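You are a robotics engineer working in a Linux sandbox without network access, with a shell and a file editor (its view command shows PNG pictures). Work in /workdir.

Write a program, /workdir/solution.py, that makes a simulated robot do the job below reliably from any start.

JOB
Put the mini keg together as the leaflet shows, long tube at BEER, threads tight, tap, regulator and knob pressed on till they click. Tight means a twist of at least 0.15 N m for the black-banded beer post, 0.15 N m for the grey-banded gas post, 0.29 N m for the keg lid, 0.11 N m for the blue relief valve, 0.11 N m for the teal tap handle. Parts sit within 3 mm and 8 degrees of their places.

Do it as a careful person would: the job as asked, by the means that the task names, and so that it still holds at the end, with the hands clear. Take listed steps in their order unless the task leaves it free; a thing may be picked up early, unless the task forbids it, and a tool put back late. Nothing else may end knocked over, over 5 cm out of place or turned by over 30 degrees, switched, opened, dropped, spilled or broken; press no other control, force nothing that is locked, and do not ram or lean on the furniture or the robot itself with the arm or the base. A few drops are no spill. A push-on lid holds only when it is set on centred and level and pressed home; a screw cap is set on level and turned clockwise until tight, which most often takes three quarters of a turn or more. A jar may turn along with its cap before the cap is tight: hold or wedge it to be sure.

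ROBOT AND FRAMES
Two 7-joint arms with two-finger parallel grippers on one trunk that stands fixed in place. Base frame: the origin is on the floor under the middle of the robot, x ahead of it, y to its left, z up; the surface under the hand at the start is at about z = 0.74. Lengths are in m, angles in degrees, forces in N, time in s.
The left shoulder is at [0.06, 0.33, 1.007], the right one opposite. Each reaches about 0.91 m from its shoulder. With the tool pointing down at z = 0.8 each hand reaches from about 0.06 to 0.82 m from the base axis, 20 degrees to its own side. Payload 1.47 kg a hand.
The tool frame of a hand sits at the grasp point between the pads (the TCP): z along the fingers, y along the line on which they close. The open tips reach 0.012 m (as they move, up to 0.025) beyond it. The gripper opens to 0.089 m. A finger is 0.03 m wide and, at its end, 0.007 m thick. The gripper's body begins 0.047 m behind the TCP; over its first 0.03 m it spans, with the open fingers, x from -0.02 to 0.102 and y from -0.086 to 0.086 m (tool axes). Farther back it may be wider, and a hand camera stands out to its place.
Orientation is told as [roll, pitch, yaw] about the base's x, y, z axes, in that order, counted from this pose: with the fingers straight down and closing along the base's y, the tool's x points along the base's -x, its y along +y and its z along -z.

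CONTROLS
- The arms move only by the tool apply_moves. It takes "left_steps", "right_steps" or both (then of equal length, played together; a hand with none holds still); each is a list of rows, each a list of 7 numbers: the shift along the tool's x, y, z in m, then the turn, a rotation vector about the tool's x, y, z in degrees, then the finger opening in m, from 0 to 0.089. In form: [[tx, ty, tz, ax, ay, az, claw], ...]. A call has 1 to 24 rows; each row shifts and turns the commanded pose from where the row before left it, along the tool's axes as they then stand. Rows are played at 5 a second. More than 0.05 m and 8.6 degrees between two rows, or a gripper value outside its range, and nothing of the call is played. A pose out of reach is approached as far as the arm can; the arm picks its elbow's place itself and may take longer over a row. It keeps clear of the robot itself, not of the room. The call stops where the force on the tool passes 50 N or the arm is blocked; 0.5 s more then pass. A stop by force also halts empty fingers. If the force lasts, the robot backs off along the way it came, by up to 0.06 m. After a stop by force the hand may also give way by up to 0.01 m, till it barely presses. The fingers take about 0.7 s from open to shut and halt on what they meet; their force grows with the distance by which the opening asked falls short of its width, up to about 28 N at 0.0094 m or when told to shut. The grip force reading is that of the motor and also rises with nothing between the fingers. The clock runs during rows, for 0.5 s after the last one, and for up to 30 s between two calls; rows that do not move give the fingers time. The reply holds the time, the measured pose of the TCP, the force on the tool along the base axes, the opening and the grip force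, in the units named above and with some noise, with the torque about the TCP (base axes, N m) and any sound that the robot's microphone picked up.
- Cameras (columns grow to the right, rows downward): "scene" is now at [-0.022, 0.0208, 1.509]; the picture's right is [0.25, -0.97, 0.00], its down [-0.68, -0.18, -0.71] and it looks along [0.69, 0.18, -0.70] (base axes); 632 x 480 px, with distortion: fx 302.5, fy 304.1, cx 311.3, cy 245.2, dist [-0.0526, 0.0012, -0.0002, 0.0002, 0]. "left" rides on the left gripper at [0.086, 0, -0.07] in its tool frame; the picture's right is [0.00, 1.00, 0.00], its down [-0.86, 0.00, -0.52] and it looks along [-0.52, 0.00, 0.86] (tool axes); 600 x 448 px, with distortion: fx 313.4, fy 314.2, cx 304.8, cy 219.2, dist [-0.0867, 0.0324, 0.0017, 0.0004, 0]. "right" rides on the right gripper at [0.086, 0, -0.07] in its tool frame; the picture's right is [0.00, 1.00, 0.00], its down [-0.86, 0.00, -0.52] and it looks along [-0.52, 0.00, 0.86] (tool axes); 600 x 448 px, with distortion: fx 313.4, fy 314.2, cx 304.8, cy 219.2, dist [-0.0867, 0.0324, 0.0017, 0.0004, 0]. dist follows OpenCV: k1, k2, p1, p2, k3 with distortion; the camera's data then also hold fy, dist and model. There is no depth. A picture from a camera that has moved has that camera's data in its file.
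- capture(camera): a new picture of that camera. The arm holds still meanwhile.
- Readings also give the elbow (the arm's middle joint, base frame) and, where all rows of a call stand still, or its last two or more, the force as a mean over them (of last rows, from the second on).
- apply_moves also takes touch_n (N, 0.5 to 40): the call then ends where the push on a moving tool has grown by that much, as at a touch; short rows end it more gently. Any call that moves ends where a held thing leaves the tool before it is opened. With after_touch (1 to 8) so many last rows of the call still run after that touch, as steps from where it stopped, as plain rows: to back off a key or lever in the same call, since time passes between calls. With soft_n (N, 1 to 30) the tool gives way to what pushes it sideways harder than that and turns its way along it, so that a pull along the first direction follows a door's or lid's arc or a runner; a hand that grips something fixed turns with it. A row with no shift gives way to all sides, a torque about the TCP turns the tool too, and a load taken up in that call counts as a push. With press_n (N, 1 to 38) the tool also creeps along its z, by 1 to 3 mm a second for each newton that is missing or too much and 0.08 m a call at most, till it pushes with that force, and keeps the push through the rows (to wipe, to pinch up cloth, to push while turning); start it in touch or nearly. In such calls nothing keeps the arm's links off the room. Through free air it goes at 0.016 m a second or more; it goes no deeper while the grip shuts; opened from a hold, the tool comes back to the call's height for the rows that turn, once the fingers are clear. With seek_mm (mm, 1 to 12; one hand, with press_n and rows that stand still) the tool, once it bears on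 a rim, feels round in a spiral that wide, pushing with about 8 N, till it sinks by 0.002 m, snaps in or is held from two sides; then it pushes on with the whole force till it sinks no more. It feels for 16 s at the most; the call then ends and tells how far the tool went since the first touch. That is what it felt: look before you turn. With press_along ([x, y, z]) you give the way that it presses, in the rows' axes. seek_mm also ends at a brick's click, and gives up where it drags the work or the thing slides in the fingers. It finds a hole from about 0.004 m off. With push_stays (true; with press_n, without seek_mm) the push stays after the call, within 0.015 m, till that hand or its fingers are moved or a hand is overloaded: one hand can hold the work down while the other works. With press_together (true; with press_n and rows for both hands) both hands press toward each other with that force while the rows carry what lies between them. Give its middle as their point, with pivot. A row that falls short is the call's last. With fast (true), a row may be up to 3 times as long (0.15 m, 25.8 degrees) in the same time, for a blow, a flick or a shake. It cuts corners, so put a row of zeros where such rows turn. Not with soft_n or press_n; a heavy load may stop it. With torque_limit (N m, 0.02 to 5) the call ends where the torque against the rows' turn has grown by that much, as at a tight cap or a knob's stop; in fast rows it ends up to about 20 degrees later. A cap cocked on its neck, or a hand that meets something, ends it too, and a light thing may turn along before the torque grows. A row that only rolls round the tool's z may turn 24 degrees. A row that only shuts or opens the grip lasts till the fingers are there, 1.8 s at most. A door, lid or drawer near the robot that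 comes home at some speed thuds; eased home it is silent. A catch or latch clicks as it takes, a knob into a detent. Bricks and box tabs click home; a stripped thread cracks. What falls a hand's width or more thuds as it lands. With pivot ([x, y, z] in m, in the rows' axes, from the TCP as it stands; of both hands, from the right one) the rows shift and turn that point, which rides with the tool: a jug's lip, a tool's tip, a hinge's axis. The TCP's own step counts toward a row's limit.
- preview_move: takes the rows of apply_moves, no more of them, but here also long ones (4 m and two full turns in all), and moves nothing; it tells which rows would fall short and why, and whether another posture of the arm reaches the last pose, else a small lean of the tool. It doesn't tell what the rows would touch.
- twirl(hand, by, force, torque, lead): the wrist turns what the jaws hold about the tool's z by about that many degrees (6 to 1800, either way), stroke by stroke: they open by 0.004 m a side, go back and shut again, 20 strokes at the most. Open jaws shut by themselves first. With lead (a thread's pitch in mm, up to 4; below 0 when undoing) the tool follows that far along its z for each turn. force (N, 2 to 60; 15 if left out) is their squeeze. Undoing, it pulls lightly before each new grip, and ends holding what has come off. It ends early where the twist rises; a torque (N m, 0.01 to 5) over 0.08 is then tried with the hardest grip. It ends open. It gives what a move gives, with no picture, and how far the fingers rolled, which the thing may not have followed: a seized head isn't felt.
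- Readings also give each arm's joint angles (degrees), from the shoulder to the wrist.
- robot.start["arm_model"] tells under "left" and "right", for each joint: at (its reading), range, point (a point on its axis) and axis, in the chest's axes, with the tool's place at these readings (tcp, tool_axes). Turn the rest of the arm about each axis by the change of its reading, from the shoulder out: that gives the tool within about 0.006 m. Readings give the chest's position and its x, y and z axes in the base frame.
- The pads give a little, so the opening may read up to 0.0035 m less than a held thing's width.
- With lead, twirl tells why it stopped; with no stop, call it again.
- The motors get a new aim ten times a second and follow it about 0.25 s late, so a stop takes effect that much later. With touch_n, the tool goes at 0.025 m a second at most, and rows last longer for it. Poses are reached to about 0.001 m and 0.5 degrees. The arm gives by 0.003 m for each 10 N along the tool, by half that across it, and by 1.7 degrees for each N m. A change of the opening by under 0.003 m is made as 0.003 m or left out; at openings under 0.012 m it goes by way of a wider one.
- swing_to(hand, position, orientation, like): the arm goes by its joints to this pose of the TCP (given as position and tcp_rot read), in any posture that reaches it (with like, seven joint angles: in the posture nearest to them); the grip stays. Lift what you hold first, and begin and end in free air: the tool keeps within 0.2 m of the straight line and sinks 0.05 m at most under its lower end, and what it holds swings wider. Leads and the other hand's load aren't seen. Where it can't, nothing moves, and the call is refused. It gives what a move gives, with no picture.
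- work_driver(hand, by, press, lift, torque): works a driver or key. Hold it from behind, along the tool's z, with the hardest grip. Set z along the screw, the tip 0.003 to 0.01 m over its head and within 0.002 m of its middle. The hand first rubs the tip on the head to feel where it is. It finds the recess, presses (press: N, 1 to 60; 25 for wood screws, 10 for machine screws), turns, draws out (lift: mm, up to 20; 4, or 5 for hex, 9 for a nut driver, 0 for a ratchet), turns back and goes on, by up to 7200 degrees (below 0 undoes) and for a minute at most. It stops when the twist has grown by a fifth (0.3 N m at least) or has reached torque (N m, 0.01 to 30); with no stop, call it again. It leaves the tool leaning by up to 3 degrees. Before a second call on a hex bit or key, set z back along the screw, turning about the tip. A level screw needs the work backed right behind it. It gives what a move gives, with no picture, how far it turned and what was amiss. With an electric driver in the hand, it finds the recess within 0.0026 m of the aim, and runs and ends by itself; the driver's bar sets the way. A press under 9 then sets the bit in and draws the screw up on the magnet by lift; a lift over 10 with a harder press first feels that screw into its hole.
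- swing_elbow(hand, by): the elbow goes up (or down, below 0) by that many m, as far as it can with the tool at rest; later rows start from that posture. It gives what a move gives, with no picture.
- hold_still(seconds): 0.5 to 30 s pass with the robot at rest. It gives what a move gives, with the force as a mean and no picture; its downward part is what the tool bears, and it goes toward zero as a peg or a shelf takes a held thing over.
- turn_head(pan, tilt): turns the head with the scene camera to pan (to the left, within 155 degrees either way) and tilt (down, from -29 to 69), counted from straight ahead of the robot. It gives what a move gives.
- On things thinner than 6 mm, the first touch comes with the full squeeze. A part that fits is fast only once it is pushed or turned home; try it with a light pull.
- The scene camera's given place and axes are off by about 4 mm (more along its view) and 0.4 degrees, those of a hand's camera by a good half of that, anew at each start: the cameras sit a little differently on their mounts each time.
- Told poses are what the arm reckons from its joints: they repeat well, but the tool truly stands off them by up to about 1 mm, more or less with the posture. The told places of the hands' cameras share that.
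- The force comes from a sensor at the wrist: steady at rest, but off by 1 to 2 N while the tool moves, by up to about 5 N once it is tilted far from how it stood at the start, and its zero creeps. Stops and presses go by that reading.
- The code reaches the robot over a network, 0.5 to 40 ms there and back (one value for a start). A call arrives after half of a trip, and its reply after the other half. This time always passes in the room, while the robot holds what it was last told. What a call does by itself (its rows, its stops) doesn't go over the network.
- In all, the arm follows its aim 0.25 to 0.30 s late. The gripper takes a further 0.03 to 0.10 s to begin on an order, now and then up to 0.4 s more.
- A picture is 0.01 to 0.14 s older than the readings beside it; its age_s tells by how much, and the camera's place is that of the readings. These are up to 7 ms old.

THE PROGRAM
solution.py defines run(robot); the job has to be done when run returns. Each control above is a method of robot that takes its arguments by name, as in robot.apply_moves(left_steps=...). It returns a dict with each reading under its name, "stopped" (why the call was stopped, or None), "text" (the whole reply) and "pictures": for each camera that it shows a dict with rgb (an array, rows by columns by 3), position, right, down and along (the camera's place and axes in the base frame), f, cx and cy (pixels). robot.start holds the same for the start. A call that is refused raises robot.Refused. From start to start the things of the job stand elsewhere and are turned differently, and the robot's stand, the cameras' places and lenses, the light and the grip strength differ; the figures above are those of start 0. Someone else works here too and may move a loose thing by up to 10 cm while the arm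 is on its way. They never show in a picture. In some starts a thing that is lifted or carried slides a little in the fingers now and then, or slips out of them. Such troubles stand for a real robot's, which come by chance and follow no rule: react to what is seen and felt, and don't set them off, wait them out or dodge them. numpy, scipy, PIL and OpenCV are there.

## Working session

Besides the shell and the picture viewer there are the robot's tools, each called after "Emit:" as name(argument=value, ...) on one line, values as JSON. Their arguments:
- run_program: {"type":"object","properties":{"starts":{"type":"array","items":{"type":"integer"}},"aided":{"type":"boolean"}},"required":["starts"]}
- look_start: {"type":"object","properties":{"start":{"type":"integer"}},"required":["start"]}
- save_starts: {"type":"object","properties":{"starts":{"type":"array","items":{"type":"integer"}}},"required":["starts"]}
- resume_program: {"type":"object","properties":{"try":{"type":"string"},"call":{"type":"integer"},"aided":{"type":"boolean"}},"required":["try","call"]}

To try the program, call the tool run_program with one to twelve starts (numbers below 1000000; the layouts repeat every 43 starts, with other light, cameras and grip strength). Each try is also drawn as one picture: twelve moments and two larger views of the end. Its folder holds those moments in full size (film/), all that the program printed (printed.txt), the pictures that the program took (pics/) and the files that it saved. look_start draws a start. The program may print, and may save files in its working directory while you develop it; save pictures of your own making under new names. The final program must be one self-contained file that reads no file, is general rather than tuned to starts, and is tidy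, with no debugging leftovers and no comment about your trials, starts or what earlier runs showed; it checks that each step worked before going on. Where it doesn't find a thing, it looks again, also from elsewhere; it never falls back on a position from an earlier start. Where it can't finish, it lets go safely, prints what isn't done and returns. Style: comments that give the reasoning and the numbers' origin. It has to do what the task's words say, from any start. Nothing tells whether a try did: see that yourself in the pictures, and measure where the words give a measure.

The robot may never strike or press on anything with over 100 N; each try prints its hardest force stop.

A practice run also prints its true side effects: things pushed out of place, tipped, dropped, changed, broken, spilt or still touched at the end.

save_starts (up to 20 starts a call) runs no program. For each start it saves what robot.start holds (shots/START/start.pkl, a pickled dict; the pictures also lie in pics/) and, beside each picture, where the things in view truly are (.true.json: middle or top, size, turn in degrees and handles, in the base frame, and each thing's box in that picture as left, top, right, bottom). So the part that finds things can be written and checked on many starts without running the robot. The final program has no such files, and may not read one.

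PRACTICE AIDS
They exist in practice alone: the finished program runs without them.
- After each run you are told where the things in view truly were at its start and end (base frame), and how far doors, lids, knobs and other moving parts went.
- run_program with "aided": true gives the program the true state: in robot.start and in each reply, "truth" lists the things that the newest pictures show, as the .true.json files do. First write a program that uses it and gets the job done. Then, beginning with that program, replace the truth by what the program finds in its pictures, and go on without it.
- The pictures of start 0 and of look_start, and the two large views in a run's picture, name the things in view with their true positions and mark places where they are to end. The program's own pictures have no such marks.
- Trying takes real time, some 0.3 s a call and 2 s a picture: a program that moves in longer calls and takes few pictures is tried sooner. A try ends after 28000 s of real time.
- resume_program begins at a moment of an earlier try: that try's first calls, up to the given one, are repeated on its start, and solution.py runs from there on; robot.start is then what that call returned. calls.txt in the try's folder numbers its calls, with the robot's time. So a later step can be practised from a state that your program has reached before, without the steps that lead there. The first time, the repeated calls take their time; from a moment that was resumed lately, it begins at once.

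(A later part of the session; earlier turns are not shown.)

```bash
cd /workdir; cat src/d_fit.py src/e_arm.py
```

```text
# ---------------------------------------------------------------------------------------------- finding things

def search(score, start, stages):
    """Grid searches, each round the best of the one before. A stage tells whether it uses the fine
    edges, then a span and a step for each parameter. Returns the best parameters and their score."""
    for fine, *ranges in stages:
        grid = start + mesh(*[around(*pair) for pair in ranges])
        values = score(grid, fine)
        start = grid[values.argmax()]
    return start, values.max()


def flat_stages(span, *still):
    """Stages for a search in x and y down to 0.1 mm; a pixel is about 0.5 mm at close range."""
    return [(fine, (reach, step), (reach, step), *still)
            for fine, reach, step in ((False, span, 0.7 * MM), (True, 1.2 * MM, 0.3 * MM), (True, 0.3 * MM, 0.1 * MM))]


def locate(view, shape, foot, span, axis=UP):
    """The shape's place near that foot, at the same height, and how well it fits there."""
    def score(feet, fine):
        fit, seen = view.match(shape, feet, axis, fine)
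        return fit * np.minimum(seen / 0.6, 1)
    return search(score, foot, flat_stages(span, (0, 1)))


class Keg:
    """Where the keg stands (x, y and the way its back faces) and what is on it so far."""

    def __init__(self):
        self.place = np.zeros(3)
        self.tops = {BEER: (PORT, DECK), MIDDLE: (NECK, DECK), GAS: (PORT, DECK)}  # shape and its foot's height

    def site(self, site, z, places=None):
        places = self.place if places is None else places
        return places * [1, 1, 0] + site * level(places[..., 2] + 90) + z * UP

    def columns(self):
        middle, back, left = self.site(MIDDLE, 0), level(self.place[2]), level(self.place[2] + 90)
        yield [*middle[:2], *middle[:2], 0.102, DECK]
        rim = middle + 0.0995 * level(np.arange(0, 361, 20.0))
        yield from ([*a[:2], *b[:2], 0.003, 0.908] for a, b in zip(rim, rim[1:]))
        yield [*(middle + 0.09 * back + 0.045 * left)[:2], *(middle + 0.09 * back - 0.045 * left)[:2], 0.014, 0.947]
        for site, (shape, z) in self.tops.items():
            yield [*self.site(site, 0)[:2], *self.site(site, 0)[:2], shape.radius, z + shape.height]

    def hides(self, eye, points):
        """Whether the lines of sight to these points run through the barrel."""
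        middle, sight = self.site(MIDDLE, 0), eye - points
        below_top = np.clip((DECK - points[:, 2]) / sight[:, 2], 0, 1)
        nearest = ((middle - points) * sight)[:, :2].sum(1) / ((sight[:, :2] ** 2).sum(1) + 1e-9)
        return (apart(points + sight * np.clip(nearest, 0, below_top)[:, None], middle) < 0.102) & (below_top > 0)

    def score(self, views, places, fine=False, barrel=False):
        total, weight = 0.0, 0.5
        features = list(self.tops.items()) + ([(MIDDLE, (BARREL, TABLE))] * 2 if barrel else [])
        for view in views:
            for site, (shape, z) in features:
                fit, seen = view.match(shape, self.site(site, z, places), UP, fine)
                total, weight = total + fit * seen, weight + seen
        return total / weight

    def spot(self, view):
        """Finds the barrel anywhere on the table in front of the robot, in the head's picture."""
        def score(feet, fine):
            fit, seen = view.match(BARREL, feet, UP, fine)
            return fit * seen
        foot, fit = search(score, np.array([0.6, 0, TABLE]),
                           [(False, (0.27, 0.003), (0.4, 0.003), (0, 1)), (True, (0.003, MM), (0.003, MM), (0, 1))])
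        self.place[:2] = foot[:2]
        return fit

    def fit(self, views, span, turn):
        """The place that suits what is on top of the keg best, within that span and turn, and its score."""
        return search(lambda places, fine: self.score(views, places, fine), self.place,
                      [(False, (span, 1.5 * MM), (span, 1.5 * MM), (turn, 1.5)),
                       (True, (1.2 * MM, 0.4 * MM), (1.2 * MM, 0.4 * MM), (1.0, 0.5))])

    def calibrate(self, views):
        """Fits the keg's place together with the error of the camera's mount, which views from three
        sides tell apart. The mount is off by some 3 mm and 0.005 rad; an edge is good to half a pixel."""
        unknowns = np.append(np.zeros(6), self.place)
        for span in (0.009, 0.002):
            sightings = []
            for view in views:
                for site, (shape, z) in self.tops.items():
                    foot, fit = locate(view, shape, self.site(site, z), span)
                    if fit > 0.25:
                        sightings.append((view, site, z + shape.height, view.project(foot + UP * shape.height)))

            def misfit(x):
                for view in views:
                    view.remount(x[:6])
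                pixels = [view.project(self.site(site, z, x[6:])) - pixel for view, site, z, pixel in sightings]
                return np.concatenate([np.ravel(pixels) / 0.5, x[:3] / 0.003, x[3:6] / 0.005])

            if len(sightings) < 6:
                raise Mishap("the keg's openings were not seen")
            unknowns = least_squares(misfit, unknowns, x_scale=[MM] * 8 + [0.1], loss="soft_l1").x
            misfit(unknowns)
            self.place = unknowns[6:]
        return unknowns[:6]


class Leaflet:
    """The leaflet, 0.42 wide, leans back by 30 degrees on a riser 0.1 high; parts can stand close to it.
    Its place is the middle of the riser's front edge and the way its back faces."""
    LINES = np.array([[[0, -0.22, 0.828], [0, 0.22, 0.828]], [[0.007, -0.21, 0.84], [0.007, 0.21, 0.84]],
                      [[0.007, -0.21, 0.84], [0.16, -0.21, 1.105]], [[0.007, 0.21, 0.84], [0.16, 0.21, 1.105]],
                      [[0.16, -0.21, 1.105], [0.16, 0.21, 1.105]]])

    def __init__(self):
        self.place = np.array([2.0, 0, 0])

    def fit(self, views, start, span, turn):
        run = (self.LINES[:, 1] - self.LINES[:, 0]) / 20
        points = (self.LINES[:, :1] + run[:, None] * np.arange(0.5, 20)[:, None]).reshape(-1, 3)

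        def score(places, fine):
            frames = np.stack([level(places[:, 2]), level(places[:, 2] + 90), 0 * places + UP], 1)
            world, tangents = (places * [1, 1, 0])[:, None] + points @ frames, np.repeat(run, 20, 0) @ frames
            fits = np.array([view.follows(world, tangents, fine) for view in views])
            return fits.prod(1).sum(0) / (fits[:, 1].sum(0) + 0.3)
        self.place, fit = search(score, start, [(False, (span, span / 16), (span, span / 16), (turn, turn / 8)),
                                                (True, (span / 16, span / 64), (span / 16, span / 64), (1, 0.5))])
        return fit

    def clearance(self, points):
        offset = points - self.place * [1, 1, 0]
        back, aside, z = offset @ level(self.place[2]), offset @ level(self.place[2] + 90), points[..., 2]
        face = np.maximum(np.maximum(-back, z - 1.105), (z - 0.84) * 0.5 - back * 0.866)
        return np.maximum(face, abs(aside) - 0.22).min(1)


def likeness(views, keg, kind, feet, axes=UP, noses=None, fine=False):
    """How much the pictures look as if that part stood there: edge fit times paint, averaged over the
    views that show the place. About 0.5 for the right part, under 0.25 for bare wood."""
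    shape, total, weight = SHAPES[kind], 0.0, 0.3
    for view in views:
        fit, seen = view.match(shape, feet, axes, fine)
        if noses is not None:
            nose, out, height = NOSES[kind]
            more, shown = view.match(nose, feet + axes * height + noses * out, noses, fine)
            fit = (fit + 0.5 * more * shown) / 1.5
        share = (seen > 0.6) * seen * ~keg.hides(view.position, feet + axes * shape.height * 0.8)
        total, weight = total + share * fit * view.colour(shape, feet, axes), weight + share
    return total / weight


def standing(views, keg, kind, spots, count):
    """The likeliest places among the spots for an upright part, each with its score."""
    shape, paint = SHAPES[kind], np.zeros(len(spots))
    for view in views:
        near = np.flatnonzero((abs(view.project(spots) - view.centre) < view.centre + 20).all(1))
        if len(near):
            paint[near] = np.maximum(paint[near], view.colour(shape, spots[near], UP))
    spots = (spots[paint > 0.25][:, None] + mesh([-MM, MM], [-MM, MM], [0])).reshape(-1, 3)
    scores, found = likeness(views, keg, kind, spots) if len(spots) else np.zeros(1), []
    while len(found) < count and scores.max() > 0.05:
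        foot = spots[scores.argmax()]
        scores[apart(spots, foot) < 0.015] = 0
        found.append(refit(views, keg, Piece(kind, foot), 0.002))
    return found


def refit(views, keg, piece, span):
    """Fits an upright part's place within that span, and its nose's way. Returns its score and the part."""
    foot, score = search(lambda feet, fine: likeness(views, keg, piece.kind, feet), piece.foot,
                         [(False, (span, 0.7 * MM), (span, 0.7 * MM), (0, 1))])
    if piece.kind not in NOSES:
        return score, Piece(piece.kind, foot)

    def with_nose(x, fine):
        return likeness(views, keg, piece.kind, x[:, :3], UP, level(x[:, 3]), fine)
    best, score = search(with_nose, np.append(foot, 0), [(False, (MM, MM), (MM, MM), (0, 1), (180, 4))])
    return score, Piece(piece.kind, best[:3], UP, level(best[3]))


# ---------------------------------------------------------------------------------------------- the arms

class Arm:
    """One arm with its camera. Rows always start from the measured pose, so errors do not add up."""

    def __init__(self, robot, side):
        self.robot, self.side, self.sign = robot, side, 1 if side == "left" else -1
        self.shoulder = np.array([0.06, 0.33 * self.sign, 1.007])
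        self.reply = robot.start
        self.claw = min(self.gap, 0.089)
        self.mount = np.zeros(6)
        self.held = None  # the part in the fingers, in the tool frame
        self.parked = False

    def reading(self, name):
        return np.array(self.reply[f"{self.side}_{name}"], float)

    @property
    def gap(self):
        return float(self.reading("finger_gap"))

    @property
    def position(self):
        return self.reading("position")

    @property
    def axes(self):
        return Rotation.from_euler("xyz", self.reading("tcp_rot"), degrees=True).as_matrix() * [-1, 1, -1]

    @property
    def pose(self):
        """The heading is not wrapped: it counts the turns of the last joint."""
        axes, position = self.axes, self.position
        rough = self.azimuth(position) + self.sign * self.reading("joint angles")[6]
        heading = rough + wrap(bearing(axes[:, 1]) + 90 - rough)
        return np.array([*position, heading, np.degrees(np.arctan2(axes[2, 0], -axes[2, 2]))])

    @property
    def load(self):
        """The held part in the base frame."""
        return self.held.moved(self.axes, self.position)

    def azimuth(self, points):
        return bearing(points[..., :3] - self.shoulder)

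    def stretch(self, poses):
        """How far shoulder and wrist are apart. The wrist lies 0.247 behind the TCP and 0.076 beside the tool's axis."""
        fingers = axes_of(poses)[..., 2]
        span = poses[..., :3] - 0.247 * fingers - self.shoulder
        along = (span * fingers).sum(-1)
        return np.hypot(np.linalg.norm(span - along[..., None] * fingers, axis=-1) - 0.076, along)

    def within_reach(self, poses):
        """Draws poses that lie too far out toward the shoulder."""
        poses = poses.copy()
        for _ in range(8):
            excess = np.maximum(self.stretch(poses) - REACH, 0)
            poses[..., :3] -= level(self.azimuth(poses)) * excess[..., None]
        return poses

    def points(self, poses, gap, extra=()):
        """The hand, further points of the tool frame, and the underside of the forearm at each pose."""
        axes = axes_of(poses)
        hand = poses[:, None, :3] + np.vstack([hand_points(round(gap, 3)), *extra]) @ axes.transpose(0, 2, 1)
        fingers = axes[:, :, 2]
        back = self.shoulder - poses[:, :3] + 0.247 * fingers
        wrist = self.shoulder - back + 0.076 * unit(back - fingers * (back * fingers).sum(1, keepdims=True))
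        # The forearm is 45 mm in radius; the elbow lies at least 60 mm over the middle of the line to the shoulder.
        spine = wrist[:, None] + (self.shoulder + 0.12 * UP - wrist)[:, None] * np.linspace(0, 0.5, 8)[:, None]
        across = unit(np.cross(back, UP))[:, None]
        return np.hstack([hand] + [spine + 0.045 * (across * np.sin(a) - UP * np.cos(a)) for a in (-1.4, -0.7, 0, 0.7, 1.4)])

    def call(self, control, **arguments):
        try:
            self.reply = getattr(self.robot, control)(**arguments)
        except self.robot.Refused as refusal:
            raise Mishap(f"{control} was refused: {refusal}")
        return self.reply["stopped"]

    def play(self, poses, claws=None, **options):
        """Goes through the poses; returns why it was stopped, or None."""
        claws = np.broadcast_to(self.claw if claws is None else claws, len(poses)).clip(0, 0.089)
        position, axes, rows = self.position, self.axes, []
        for pose, claw in zip(poses, claws):
            turned = axes_of(pose)
            turn = Rotation.from_matrix(axes.T @ turned).as_rotvec(degrees=True)
            rows.append(np.round([*axes.T @ (pose[:3] - position), *turn, claw], 6).tolist())
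            position, axes = pose[:3], turned
        return self.send(rows, **options)

    def send(self, rows, **options):
        self.parked = False
        for first in range(0, len(rows), 24):
            stopped = self.call("apply_moves", **{f"{self.side}_steps": rows[first:first + 24]}, **options)
            self.claw = rows[first:first + 24][-1][6]
            if self.held and "left the tool" in (stopped or ""):
                raise Mishap(f"the {self.held.kind} slipped out")
            if stopped:
                return stopped
        return None

    def stay(self, rows=2, claw=None, **options):
        """Rows that stand still: to work the fingers, to press, or to read a mean force."""
        return self.send([[0, 0, 0, 0, 0, 0, float(self.claw if claw is None else claw)]] * rows, **options)

    def line(self, goal, stride=0.03, turn=7.0, settle=0, **options):
        """Moves straight to the pose."""
        return self.play(between(self.pose, goal, stride, turn) + [goal] * settle, **options)

    def settle(self, goal):
        """Moves to the pose and takes out what the arm falls short of it."""
        for _ in range(3):
            self.line(goal, settle=1)
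            if np.linalg.norm(self.position - goal[:3]) < 0.35 * MM:
                break

    def lower(self, depth, force, stride=0.004):
        """Goes straight down until it touches something with that force; tells whether it did."""
        return self.line(shifted(self.pose, -depth * UP), stride, touch_n=force) is not None

    def raise_elbow(self):
        """The elbow wanders as the arm works, which uses up the wrist's range; this takes it back up."""
        if abs(self.reading("joint angles")[2]) > 25:
            self.call("swing_elbow", hand=self.side, by=0.3)

    def look(self):
        """A picture from the hand, with the fingers left out of all matching."""
        view = View(self.robot.capture(camera=self.side)["pictures"][self.side], self.mount)
        for box in finger_boxes(self.gap):
            view.hide(self.position + corners(box + np.array([[-MM], [MM]])) @ self.axes.T)
        return view

    def viewpoint(self, target, heading, tilt, height):
        """A pose with the camera at that height over the target, which then shows above the finger tips."""
        axes = tool_axes(heading, tilt)
        sight = axes @ unit(np.array([-0.34, 0, 1]))
        return self.within_reach(np.array([*target + sight * height / sight[2] - axes @ CAMERA, heading, tilt], float))


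def between(start, goal, stride, turn):
    """Poses in even steps from just after the start to the goal."""
    change = goal - start
    count = int(np.ceil(max(np.linalg.norm(change[:3]) / stride, np.hypot(*change[3:]) / turn, 1)))
    return [start + change * share for share in np.arange(1, count + 1) / count]
```

```bash
cd /workdir; cat src/f_plan.py
```

```text
# ---------------------------------------------------------------------------------------------- planning

WRIST = 165  # how far the heading may lie off the arm's own azimuth: the last joint has 175 either way
Move = namedtuple("Move", "cost arm hold pick place goal")


class Room:
    """What stands on the table, and the choice of grips and poses among it."""

    def __init__(self, arms):
        self.arms = arms
        self.keg, self.leaflet = Keg(), Leaflet()
        self.loose = []  # the parts that are not on the keg yet
        self.fixtures = []
        self.stand = []

    def fence(self):
        """Keeps the hands away from the neighbouring kits and their cards, half a metre to each side of the keg."""
        x, y = self.keg.place[:2]
        for side, card in ((-1, 0.54), (1, 0.6)):
            self.fixtures += [[x - 0.3, y + side * 0.68, x + 0.4, y + side * 0.68, 0.1, 0.95],
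                              [x + 0.29, y + side * card, x + 0.29, y + side * 0.9, 0.09, 1.0]]

    def note_stand(self):
        """The stand shows by what is in it: the long tube at one end, a poppet at the other."""
        feet = np.array([piece.foot for piece in self.loose if TABLE + 0.005 < piece.foot[2] and piece.axis[2] > 0.9])
        if len(feet) > 1:
            spans = apart(feet[:, None], feet)
            a, b = feet[list(np.unravel_index(spans.argmax(), spans.shape))]
            if 0.08 < spans.max() < 0.16:
                reach = unit(at_height(b - a, 0)) * (0.152 - spans.max())
                self.stand = [[*(a - reach)[:2], *(b + reach)[:2], 0.034, STAND]]

    def clearance(self, points, without=None):
        """For each set of points, the least distance to anything on the table but that part."""
        parts = [column for piece in self.loose if piece is not without for column in piece.columns()]
        columns = parts + list(self.keg.columns()) + self.fixtures + self.stand
        return np.minimum(clearance(points, columns), self.leaflet.clearance(points))

    def costs(self, arm, poses, hold, rise, without=None):
        """How awkward each pose is for working on the held part there; infinite where it can't be done."""
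        off_arm = abs(wrap(poses[:, 3] - arm.azimuth(poses)))
        stretch = np.maximum(arm.stretch(poses), arm.stretch(shifted(poses, rise * UP)))
        costs, able = np.full(len(poses), np.inf), np.flatnonzero((off_arm <= WRIST) & (stretch <= REACH))
        if len(able):
            sight = CAMERA + (hold.piece.middle - CAMERA) * np.linspace(0, 0.6, 6)[:, None]
            points = arm.points(poses[able], hold.opening, [sight])
            room = self.clearance(points, without)
            costs[able] = (np.where(room > 0.5 * MM, 3 * (1 - room.clip(0, 0.02) / 0.02) ** 2, np.inf)
                           + (off_arm[able] / 170) ** 4 + 15 * (stretch[able] - 0.6).clip(0)
                           + 5 * (0.33 - stretch[able]).clip(0))
        return costs

    def best_pose(self, arm, hold, goal, rise, without=None, prefer=None):
        """The best pose of the hand for the held part standing as the goal does, and its cost."""
        headings = np.arange(0, 360, 7.5) if hold.piece.nose is None else np.array([hold.heading(goal.nose)])
        poses = hold.poses(goal.foot, headings)
        costs = self.costs(arm, poses, hold, rise, without)
        if prefer == "room to turn":  # a screw's first stroke follows at once, clockwise
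            free = np.isfinite(costs) & (wrap(headings - arm.azimuth(poses)) > 15 - WRIST)
            run = np.cumprod([np.roll(free, shift) for shift in range(24)], axis=0).sum(0)
            costs = costs + 2 * (1 - run / 24) ** 2
        elif prefer is not None:
            costs = costs + abs(wrap(headings - prefer)) / 300
        return costs.min(), poses[costs.argmin()]

    def holds(self, piece):
        """The ways to take the part, the plainest first, each with its cost."""
        for tilt in (0, 5, -5, 10, -10, 15, 20, -20, 25, 30, -30, 35, 40, 45, 50, 55):
            if piece.kind != "gasket" or abs(tilt) <= 10:
                for turn in (0, 180) if piece.kind in NOSES else (0,):
                    yield abs(tilt) / 15, Hold(piece.kind, tilt, turn)
        # With the spout or gauge in the way of the fingers, the pin on top can be taken from any side.
        for tilt in (0, 10, -10, 20, 30, 40, 50) if piece.kind in NOSES else ():
            for turn in np.arange(0, 360, 15.0):
                yield 3 + abs(tilt) / 15, Hold(piece.kind, tilt, turn, PINS[piece.kind])

    def move(self, piece, goal, step=None, arms=None):
        """The best way to take the part and stand it as the goal does, or None."""
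        best = None
        for cost, hold in self.holds(piece):
            for arm in arms or self.arms:
                total = cost + 0.3 * arm.parked
                if best and total >= best.cost:
                    continue
                if step:
                    placing, place = self.best_pose(arm, hold, goal, step.entry - goal.foot[2] + 0.015, piece,
                                                    "room to turn" if step.fixing == "screw" else None)
                else:
                    placing, place = self.best_pose(arm, hold, goal, 0.04, piece)
                if total + placing < (best.cost if best else np.inf):
                    picking, pick = self.best_pose(arm, hold, piece, hold.rise, piece, place[3])
                    if total + placing + picking < (best.cost if best else np.inf):
                        best = Move(total + placing + picking, arm, hold, pick, place, goal)
        return best

    def goal(self, step):
        """The part as it rests on its place; a tube as far down as the fingers can go with it."""
        held_up = 0.004 if "tube" in step.kind else 0.002 if step.kind == "gasket" else 0
        nose = level(self.keg.place[2] + 180) if step.kind in NOSES else None
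        return Piece(step.kind, self.keg.site(step.site, step.rest + held_up), UP, nose)

    def free_spots(self, piece):
        """Places on the table's near half, roomiest first, where a part can be put down to change the grip."""
        spots = self.keg.site(MIDDLE, TABLE) + mesh(np.arange(-0.17, -0.02, 0.02), around(0.26, 0.02), [0])
        room, found = self.clearance(spots[:, None] + 0.015 * UP, piece) - 0.1 * abs(spots[:, 1]), []
        while len(found) < 4 and room.max() > piece.shape.radius:
            found.append(spots[room.argmax()])
            room[apart(spots, found[-1]) < 0.08] = -1
        return found

    def plan(self, piece, step):
        """The next move for a part: onto the keg, or else to a spot from where that is easy."""
        direct = self.move(piece, self.goal(step), step)
        if direct and direct.cost < 9:
            return direct
        best, least = direct, direct.cost if direct else np.inf
        for spot in self.free_spots(piece):
            for nose in level(np.arange(0, 360, 45.0)) if piece.kind in NOSES else [None]:
                between_stop = Piece(piece.kind, spot, UP, nose)
                first = self.move(piece, between_stop)
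                second = first and first.cost + 3 < least and self.move(between_stop, self.goal(step), step)
                if second and first.cost + second.cost + 3 < least:
                    best, least = first, first.cost + second.cost + 3
        if not best:
            raise Mishap(f"no grip reaches the {piece.kind}")
        return best

    def swing(self, arm, hold, foot, through=None):
        """The widest range of headings, highest first, over which the hand can turn the part on its axis."""
        headings = arm.azimuth(foot) + around(WRIST - 5, 10)
        free = np.isfinite(self.costs(arm, hold.poses(foot, headings), hold, 0.01))
        edges = np.flatnonzero(np.diff([0, *free, 0])).reshape(-1, 2)
        ranges = [(headings[end - 1], headings[first]) for first, end in edges]
        if through is not None:
            ranges = [(high, low) for high, low in ranges if low - 10 <= through <= high + 10] or [(through, through)]
        return max(ranges, key=lambda pair: pair[0] - pair[1], default=(0, 0))
```

```bash
cd /workdir; cat src/g_job.py src/z_dev.py
```

```text
# ---------------------------------------------------------------------------------------------- the work

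class Job:
    def __init__(self, robot):
        self.robot = robot
        self.arms = [Arm(robot, "right"), Arm(robot, "left")]
        self.room = Room(self.arms)
        self.keg = self.room.keg
        self.steps = list(STEPS)  # those still to do

    def run(self):
        self.find_keg()
        self.survey()
        while self.steps:
            self.do(self.steps[0])
            self.steps.pop(0)
        for arm in self.arms:
            self.park(arm)

    def do(self, step):
        for _ in range(6):
            try:
                return self.mount(step)
            except Mishap as mishap:
                print(f"{step.kind}: {mishap}")
                self.let_go()
                self.survey()
        raise Mishap("too many tries")

    # ------------------------------------------------------------------ getting about

    def fly(self, arm, goal):
        """Goes up, across at the lowest height that leaves 25 mm to everything, and down."""
        arm.raise_elbow()
        start, goal = arm.pose, goal.copy()
        goal[3] = arm.azimuth(goal) + wrap(goal[3] - arm.azimuth(goal))
        stride, turn = (0.04, 8.0) if arm.held else (0.07, 18.0)
        load, most = [arm.held.points()] if arm.held else [], -1
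        for height in np.arange(max(start[2], goal[2]), 1.25, 0.015):
            ends = [shifted(pose, (height - pose[2]) * UP) for pose in (start, goal)]
            crossing = arm.within_reach(np.array(ends[:1] + between(*ends, 0.02, 8)))
            room = self.room.clearance(arm.points(crossing, max(arm.gap, arm.claw), load)).min()
            if room > most:
                most, best = room, ends
            if room > 0.025:
                break
        path = []
        for here, there in zip([start] + best, best + [goal]):
            if abs(there - here).max() > 0.002:
                path += between(here, there, stride, turn) + [there]
        path = arm.within_reach(np.array(path + [goal]))
        if arm.play(path, fast=not arm.held):
            raise Mishap("the arm was stopped on its way")
        if np.linalg.norm(arm.position - path[-1, :3]) > 0.005 or abs(arm.pose - path[-1])[3:].max() > 3:
            arm.call("swing_elbow", hand=arm.side, by=0.3)
            arm.line(path[-1], settle=2)
            if np.linalg.norm(arm.position - path[-1, :3]) > 0.005:
                raise Mishap("the arm fell short")

    def park(self, arm):
        if not arm.parked:
            self.fly(arm, np.array([0.34, 0.58 * arm.sign, 1.1, arm.sign * 30.0, 0]))
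            arm.parked = True

    def travel(self, arm, goal):
        for other in self.arms:
            if other is not arm:
                self.park(other)
        self.fly(arm, goal)

    def rise(self, arm, height):
        """Goes straight up, as far as the arm reaches."""
        goal = shifted(arm.pose, height * UP)
        while arm.stretch(goal) > REACH + 0.005 and goal[2] > arm.position[2] + 0.01:
            goal[2] -= 0.005
        arm.line(goal, stride=0.02)

    def let_go(self):
        for arm in self.arms:
            if not arm.parked:
                arm.held = None
                arm.stay(1, claw=max(arm.claw, arm.gap + 0.012))
                self.rise(arm, 0.04)

    # ------------------------------------------------------------------ looking round

    def find_keg(self):
        """Spots keg and leaflet with the head, then has each hand look at the keg from three sides."""
        for arm in self.arms:
            arm.claw = 0.0
            self.park(arm)
        self.robot.turn_head(pan=0, tilt=50)
        scene = View(self.robot.capture(camera="scene")["pictures"]["scene"])
        if self.keg.spot(scene) < 0.3:
            raise Mishap("the keg was not seen")
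        seen_at = self.keg.place.copy()
        self.room.leaflet.fit([scene], seen_at + [0.22, 0, 0], 0.08, 14)
        views = []
        for arm in self.arms:
            target = self.keg.site(MIDDLE, DECK + 0.012)
            for turn, tilt, height in ((-100, 0, 0.2), (0, 20, 0.17), (100, 0, 0.2)):
                self.travel(arm, arm.viewpoint(target, arm.azimuth(target) + turn, tilt, height))
                views.append(arm.look())
            self.keg.place, _ = self.keg.fit(views[-3:], 0.018, 9)
            arm.mount = self.keg.calibrate(views[-3:])
        # The head sees the leaflet off by as much as the keg.
        self.room.leaflet.fit(views, self.room.leaflet.place + (self.keg.place - seen_at) * [1, 1, 0], 0.008, 2)
        self.room.fence()

    def survey(self):
        """Looks over the table from eight places and notes every part that is still needed."""
        views, middle = [], self.keg.site(MIDDLE, TABLE)
        for arm in sorted(self.arms, key=lambda arm: arm.parked):
            arm.claw = 0.0
            for ahead, aside in ((-0.07, 0.1), (0.15, 0.13), (0.13, 0.34), (-0.06, 0.34)):
                self.travel(arm, arm.viewpoint(middle + [ahead, aside * arm.sign, 0], 0.0, 20.0, 0.36))
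                views.append(arm.look())
        self.take_stock(views)

    def take_stock(self, views):
        wanted = [step.kind for step in self.steps]
        spots = self.keg.site(MIDDLE, TABLE) + mesh(around(0.26, 0.004), around(0.48, 0.004), [0])
        spots = spots[(apart(spots, self.keg.place) > 0.105) & (self.room.leaflet.clearance(spots[:, None]) > 0.005)]
        found = []
        for kind in dict.fromkeys(wanted):
            for lift in (IN_STAND[kind] - TABLE, 0) if kind in IN_STAND else (0,):
                found += standing(views, self.keg, kind, spots + lift * UP, 4)
        self.room.loose = []
        for score, piece in sorted(found, key=lambda pair: -pair[0]):
            if score > 0.12 and piece.kind in wanted and all(apart(piece.foot, other.foot) > 0.015 for other in self.room.loose):
                wanted.remove(piece.kind)
                self.room.loose.append(piece)
        self.room.note_stand()

    # ------------------------------------------------------------------ one part

    def mount(self, step):
        arm, hold = self.fetch(step)
        self.set_on(arm, hold, step)
        if step.fixing == "screw":
            arm, hold = self.screw(arm, hold, step)
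        elif step.fixing == "snap":
            self.snap(arm, step)
        self.release(arm, hold)
        self.check(arm, step)
        if step.kind != "gasket":
            self.keg.tops[step.site] = (FLANGE, DECK) if "tube" in step.kind else (SHAPES[step.kind], step.home)

    def fetch(self, step):
        """Brings the part over its place, by way of the table if no one grip serves both ends."""
        for _ in range(6):
            piece = next((piece for piece in self.room.loose if piece.kind == step.kind), None)
            if not piece:
                raise Mishap("it was not found")
            move = self.room.plan(piece, step)
            if not self.take(move, piece):
                continue
            if move.goal.foot[2] > TABLE + 0.02:
                self.hover(move.arm, move.hold, step, move.place[3])
                return move.arm, move.hold
            self.put_down(move)
        raise Mishap("it could not be fetched")

    def take(self, move, piece):
        """Looks at the part from just over it and grips it. Tells False if it stands elsewhere than planned for."""
        arm, hold = move.arm, move.hold
        arm.claw = hold.opening
        self.travel(arm, shifted(move.pick, hold.rise * UP))
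        found = self.confirm(arm.look(), piece)
        turned = 0 if piece.nose is None else wrap(bearing(found.nose) - bearing(piece.nose))
        moved = apart(found.foot, piece.foot)
        piece.foot, piece.nose = found.foot, found.nose
        if moved > 0.005 or abs(turned) > 10:
            return False
        pose = hold.poses(piece.foot, np.array([arm.pose[3] + turned]))[0]
        above = shifted(pose, (hold.rise - 0.01) * UP)
        if arm.play(between(arm.pose, above, 0.005, 5) + between(above, pose, 0.005, 5) + [pose], touch_n=5):
            raise Mishap("the fingers met something on the way down")
        if np.linalg.norm(arm.position - pose[:3]) > 0.6 * MM:
            arm.settle(pose)
        arm.stay(1, claw=0.0)
        if abs(arm.gap - hold.width) > 0.004:
            raise Mishap(f"the fingers shut to {arm.gap / MM:.0f} mm")
        # The pads have drawn it to their middle; along them it is where it was seen.
        taken = piece.moved(arm.axes.T, -arm.axes.T @ arm.position)
        taken.foot[1] = hold.piece.foot[1]
        arm.held = hold.piece = taken
        self.room.loose.remove(piece)
        self.rise(arm, 0.035)
        return True

    def confirm(self, view, piece):
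        score, found = refit([view], self.keg, piece, 0.008)
        if score < 0.15:
            raise Mishap("it is no longer where it was")
        return found

    def put_down(self, move):
        arm = move.arm
        self.fly(arm, shifted(move.place, 0.02 * UP))
        arm.lower(0.025, 2.5)
        self.room.loose.append(arm.load)
        self.room.loose[-1].foot[2], self.room.loose[-1].axis = TABLE, UP
        self.release(arm, move.hold)

    def release(self, arm, hold):
        arm.held = None
        arm.stay(1, claw=hold.opening - 0.004)
        self.rise(arm, hold.rise)

    def hover(self, arm, hold, step, heading):
        """Holds the part off to the side of its place as the camera sees it, so that both show."""
        pose = hold.poses(self.keg.site(step.site, step.entry), np.array([heading]))[0]
        sight = unit(hold.piece.foot - CAMERA)
        aside = axes_of(pose) @ np.cross(sight, [0, 1, 0]) * (min(self.keg.tops[step.site][0].radius, 0.023) + max(hold.piece.shape.radius, 0.014))
        self.fly(arm, shifted(pose, aside + (0.008 + max(0, -aside[2])) * UP))

    def sight(self, arm, hold, step):
        """Measures the part in the hand and its place on the keg in one picture, so that the camera's errors cancel."""
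        view = arm.look()
        load = arm.load
        foot, fit = locate(view, load.shape, load.foot, 0.003, load.axis)
        if fit > 0.25:
            hold.piece.foot += arm.axes.T @ (foot - load.foot)
        view.hide(arm.load.points())
        place, fit = self.keg.fit([view], 0.0045, 0)
        if fit < 0.2:
            raise Mishap("the keg is no longer where it was")
        self.keg.place = place
        shape, z = self.keg.tops[step.site]
        foot, fit = locate(view, shape, self.keg.site(step.site, z), 0.0014)
        return foot if fit > 0.25 else self.keg.site(step.site, z)

    def set_on(self, arm, hold, step):
        """Lowers the part onto its place until it touches, and checks by the depth that it went in."""
        target = self.sight(arm, hold, step)
        heading = arm.pose[3]
        if step.kind in NOSES:
            heading += wrap(hold.heading(self.room.goal(step).nose) - heading)
        rest = self.room.goal(step).foot[2]
        over = hold.poses(at_height(target, step.entry + 0.003), np.array([heading]))[0]
        arm.line(shifted(over, (arm.position[2] - over[2]) * UP), stride=0.02)
        for miss in [np.zeros(3), *(0.8 * MM * level(heading + np.array([0, 180, 90, 270.0])))]:
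            self.aim(arm, shifted(over, miss), at_height(target + miss, step.entry + 0.003))
            arm.lower(step.entry + 0.003 - rest + 0.004, 2.5)
            if arm.load.foot[2] < min(rest + 0.004, step.entry - 0.003) or step.entry - rest < 0.004:
                return
        raise Mishap("it would not go in")

    def aim(self, arm, pose, foot):
        """Brings the held part's foot to within 0.25 mm of that point."""
        arm.line(pose, stride=0.02, settle=1)
        for _ in range(3):
            error = foot - arm.load.foot
            if apart(error, 0 * UP) > 0.25 * MM:
                arm.line(shifted(arm.pose, error), settle=1)

    def snap(self, arm, step):
        """Presses the part down until it clicks."""
        for force in (24, 32):
            arm.stay(8, press_n=force, press_along=(arm.axes.T @ -UP).tolist())
            if "heard" in arm.reply["text"]:
                break
        else:
            raise Mishap("it did not click")
        arm.line(shifted(arm.pose, 0.006 * UP * 0))

    def screw(self, arm, hold, step):
        """Turns the part clockwise stroke by stroke: fast and with a light grip until the twist rises, then slowly."""
        foot, turned, snug = arm.load.foot, 0.0, False
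        foot[2] = step.rest
        high, low = self.room.swing(arm, hold, foot, arm.pose[3])
        while turned < 2400:
            if not snug:
                arm.stay(1, claw=arm.gap - 0.004)
                snug, done = self.stroke(arm, hold, step, foot, low, 23.5 if abs(hold.tilt) < 2 else 8, 0.07)
                turned += done
            if snug and arm.pose[3] > low + 20:
                arm.stay(1, claw=0.0)
                tight, done = self.stroke(arm, hold, step, foot, max(low, arm.pose[3] - 60), 2.5, 1.4 * step.twist)
                turned += done
                arm.stay(3)
                if tight:
                    return arm, hold
                snug = False
            arm.held = None
            arm.stay(1, claw=hold.width + 0.01)
            back = 60 * np.floor((high - arm.pose[3]) / 60)
            if back < 60:
                raise Mishap("there is no room to turn it")
            headings = arm.pose[3] + np.linspace(0, back, 1 + int(np.ceil(back / 20)))
            arm.play(hold.poses(foot, np.append(headings[1:], [headings[-1]] * 2)), fast=True)
            arm.stay(1, claw=hold.width - 0.004)
        raise Mishap("it does not get tight")

    def stroke(self, arm, hold, step, foot, low, stride, limit):
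        """Turns down to that heading, following the thread. Tells whether the twist stopped it, and how far it went."""
        start = arm.pose[3]
        headings = np.linspace(start, low, 1 + max(1, int(np.ceil((start - low) / stride))))[1:]
        feet = foot - np.outer(np.minimum((start - headings) / 360 * step.pitch, foot[2] - step.home), UP)
        stopped = arm.play(hold.poses(feet, headings), torque_limit=limit, fast=stride > 8.5)
        done = start - arm.pose[3]
        foot[2] = max(step.home, foot[2] - done / 360 * step.pitch)
        return stopped is not None, done

    def check(self, arm, step):
        arm.look()


def run(robot):
    job = Job(robot)
    try:
        job.run()
    except Mishap as mishap:
        job.let_go()
        print(f"Not finished ({mishap}); left to do:", ", ".join(step.kind for step in job.steps))


# ============================== development only ==============================
import pickle, time, traceback, builtins, os
np.set_printoptions(precision=4, suppress=True, linewidth=200)
NAMES={'long dip tube':'long tube','short dip tube':'short tube','poppet':'poppet','grey-banded gas post':'gas post','black-banded beer post':'beer post','lid gasket':'gasket','keg lid':'lid','blue relief valve':'valve','black beer tap':'tap','grey gas regulator':'regulator','teal tap handle':'handle','yellow pressure knob':'knob'}
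class DEV: job=None; n=0; calls=0; t=0; tag=''; truth=None; T={}; log=None; cheat=False
def note(*a):
    if DEV.log is None: DEV.log=open('log.txt','w')
    builtins.print(*a,file=DEV.log,flush=True)
def print(*a): note('!!',*a); builtins.print('t%.0f'%DEV.t,*a)
def truefoot(t):
    n=NAMES[t['name']]; c=np.array(t['centre']); off={'tap':0.016,'regulator':0.0045}.get(n,0)
    return at_height(c-off*level(np.array(t['yaw']-90.)),t['foot_top_z'][0])
class Spy:
    def __init__(s,r): s.r=r; s.start=r.start; s.Refused=r.Refused; s.last=r.start
    def __getattr__(s,name):
        def f(**k):
            out=getattr(s.r,name)(**k); DEV.calls+=1
            if name=='capture':
                c=k['camera']; p=dict(out['pictures'][c]); DEV.n+=1; DEV.truth=out.get('truth'); j=DEV.job
                a=[a for a in j.arms if a.side==c]
                fr=[f.name for f in traceback.extract_stack()[:-1] if f.name not in('look','f','wrapped')][-1]
                p.update(cam=c,tag=fr+' '+(j.steps[0].kind if j.steps else ''),truth=DEV.truth,call=DEV.calls,read={kk:v for kk,v in s.last.items() if kk not in('pictures','truth')},
                         keg=j.keg.place.copy(),todo=len(j.steps),leaflet=j.room.leaflet.place.copy(),mount=a[0].mount.copy() if a else None,
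                         held=a and a[0].held and (a[0].held.kind,a[0].held.foot.copy(),a[0].held.axis.copy(),a[0].held.nose),
                         loose=[(q.kind,q.foot.copy(),q.axis.copy(),q.nose) for q in j.room.loose])
                pickle.dump(p,open('p%03d.pkl'%DEV.n,'wb')); note('#%d   pic %03d %s'%(DEV.calls,DEV.n,p['tag']))
                for t in DEV.truth or []:
                    if t['name'] in NAMES and a and a[0].held and NAMES[t['name']]==a[0].held.kind and np.linalg.norm(np.array(t['centre'])-a[0].load.middle)<0.04:
                        note('      in hand true-believed (heading frame)',(tool_axes(a[0].pose[3],0.).T@(truefoot(t)+UP*a[0].held.shape.height/2-a[0].load.middle)*[1000,1000,-1000]).round(1),'tilt',t['tilt'],'nose',None if a[0].held.nose is None else wrap(t['yaw']-90-bearing(a[0].load.nose)).round())
                return out
            s.last=out; DEV.t=out['t']; h=k.get('hand') or ('left' if 'left_steps' in k else 'right')
            extra=[l for l in out['text'].split('\n') if not l.startswith(('left','right','chest','head','t:','truth','stopped'))]
            R=Rotation.from_euler('xyz',out[h+'_tcp_rot'],degrees=True).as_matrix()*[-1,1,-1]
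            fr=[f.name for f in traceback.extract_stack()[:-1] if f.name not in('call','send','play','line','stay','f','wrapped')][-1]
            note('#%d t%.1f %s %s n%d'%(DEV.calls,out['t'],h[0],fr if name=='apply_moves' else name,len(k.get(h+'_steps',[]))),','.join('%s=%s'%(kk[:6],np.round(np.array(v,float),2)) for kk,v in k.items() if 'steps' not in kk and kk!='hand' and v is not False),
                 '%.4f %.4f %.4f'%tuple(out[h+'_position']),'h%.1f t%.1f'%(wrap(bearing(R[:,1])+90),np.degrees(np.arctan2(R[2,0],-R[2,2]))),'F%.1f,%.1f,%.1f'%tuple(out[h+'_contact_force']),'Tz%.2f'%out[h+'_wrist_torque'][2],'g%.1f/%.0f'%(out[h+'_finger_gap']*1000,out[h+'_gripper_force']),
                 'q3=%.0f q7=%.0f'%(out[h+'_joint angles'][2],out[h+'_joint angles'][6]),(out['stopped'] or '')[:110],*[e[:200] for e in extra])
            return out
        return f
def true_pieces(truth):
    return [(Piece(NAMES[t['name']],truefoot(t),UP,level(t['yaw']-90.) if NAMES[t['name']] in NOSES else None),t) for t in truth or [] if t['name'] in NAMES]
def wrap_method(cls,name,after=None,before=None):
    old=getattr(cls,name)
    def wrapped(self,*a,**k):
        if before: before(self,*a)
        r=old(self,*a,**k)
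        if after:
            o=after(self,r,*a)
            if o is not None: r=o
        return r
    setattr(cls,name,wrapped)
_look=Arm.look
def look(self):
    v=_look(self); v.truth=DEV.truth; return v
Arm.look=look
def after_stock(job,r,views):
    T={}
    for v in views:
        for p,t in true_pieces(v.truth): T[(p.kind,tuple(t['centre']))]=(p,t)
    want=[s.kind for s in job.steps]; good=[]
    for p,t in T.values():
        if p.kind not in want or (apart(p.foot,job.keg.place)<0.08 and p.foot[2]>0.76 and p.kind=='poppet'): continue
        m=[q for q in job.room.loose if q.kind==p.kind and np.linalg.norm(q.middle-p.middle)<0.006 and (p.nose is None or p.nose@q.nose>0.96)]
        if t['tilt']>5: print('LYING',p.kind,t['centre'],t['tilt'],t['yaw'])
        elif not m: print('MISSED',p.kind,(p.foot-job.keg.site(0,0)).round(3))
        if t['tilt']<=5: good.append(m[0] if m else p)
    if T and DEV.cheat: job.room.loose=good; job.room.note_stand()
    note('stock',[(q.kind,q.foot.round(3).tolist()) for q in job.room.loose],'keg',job.keg.place,'leaflet',job.room.leaflet.place)
wrap_method(Job,'take_stock',after_stock)
def after_confirm(job,r,view,piece):
    c=[(p,t) for p,t in true_pieces(view.truth) if p.kind==piece.kind]
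    if c:
        p,t=min(c,key=lambda c:apart(c[0].foot,piece.foot)); note('      confirm err',((r.foot-p.foot)*1000).round(1),'nose',None if p.nose is None else wrap(bearing(r.nose)-bearing(p.nose)).round(),'moved',(apart(p.foot,piece.foot)*1000).round())
        if DEV.cheat and (apart(r.foot,p.foot)>0.003 or (p.nose is not None and p.nose@r.nose<0.99)): print('BAD CONFIRM',p.kind); return p
wrap_method(Job,'confirm',after_confirm)
def after_plan(room,m,piece,step): note('== plan',piece.kind,m.arm.side,'cost %.1f tilt %.0f width %.0f'%(m.cost,m.hold.tilt,m.hold.width*1000),'pick',m.pick,'place',m.place)
wrap_method(Room,'plan',after_plan)
def before_sight(job,arm,hold,step): DEV.f0=hold.piece.foot.copy(); DEV.k0=job.keg.place.copy()
def after_sight(job,r,arm,hold,step): note('      sight: in hand moved',((hold.piece.foot-DEV.f0)*1000).round(1),'keg moved',((job.keg.place-DEV.k0)*1000).round(1),'site',((r-job.keg.site(step.site,r[2]))*1000).round(1))
wrap_method(Job,'sight',after_sight,before_sight)
def after_check(job,r,arm,step):
    for p,t in true_pieces(DEV.truth):
        if p.kind==step.kind and apart(p.foot,job.keg.site(step.site,0))<0.04:
            e=(p.foot-job.keg.site(step.site,step.home))*1000; note('      CHECK',step.kind,e.round(1),'tilt',t['tilt'],'yaw',t['yaw'])
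            if abs(e[2])>1.6: print('NOT HOME',step.kind,e.round(1))
wrap_method(Job,'check',after_check)
_init=Job.__init__
def init(self,robot): _init(self,robot); DEV.job=self
Job.__init__=init
_run=run
def run(robot):
    t0=time.time(); DEV.cheat=CHEAT
    try: _run(Spy(robot))
    except Exception: note(traceback.format_exc()); builtins.print(traceback.format_exc()[-700:])
    builtins.print('real %.0f cpu %.0f'%(time.time()-t0,time.process_time()))
```

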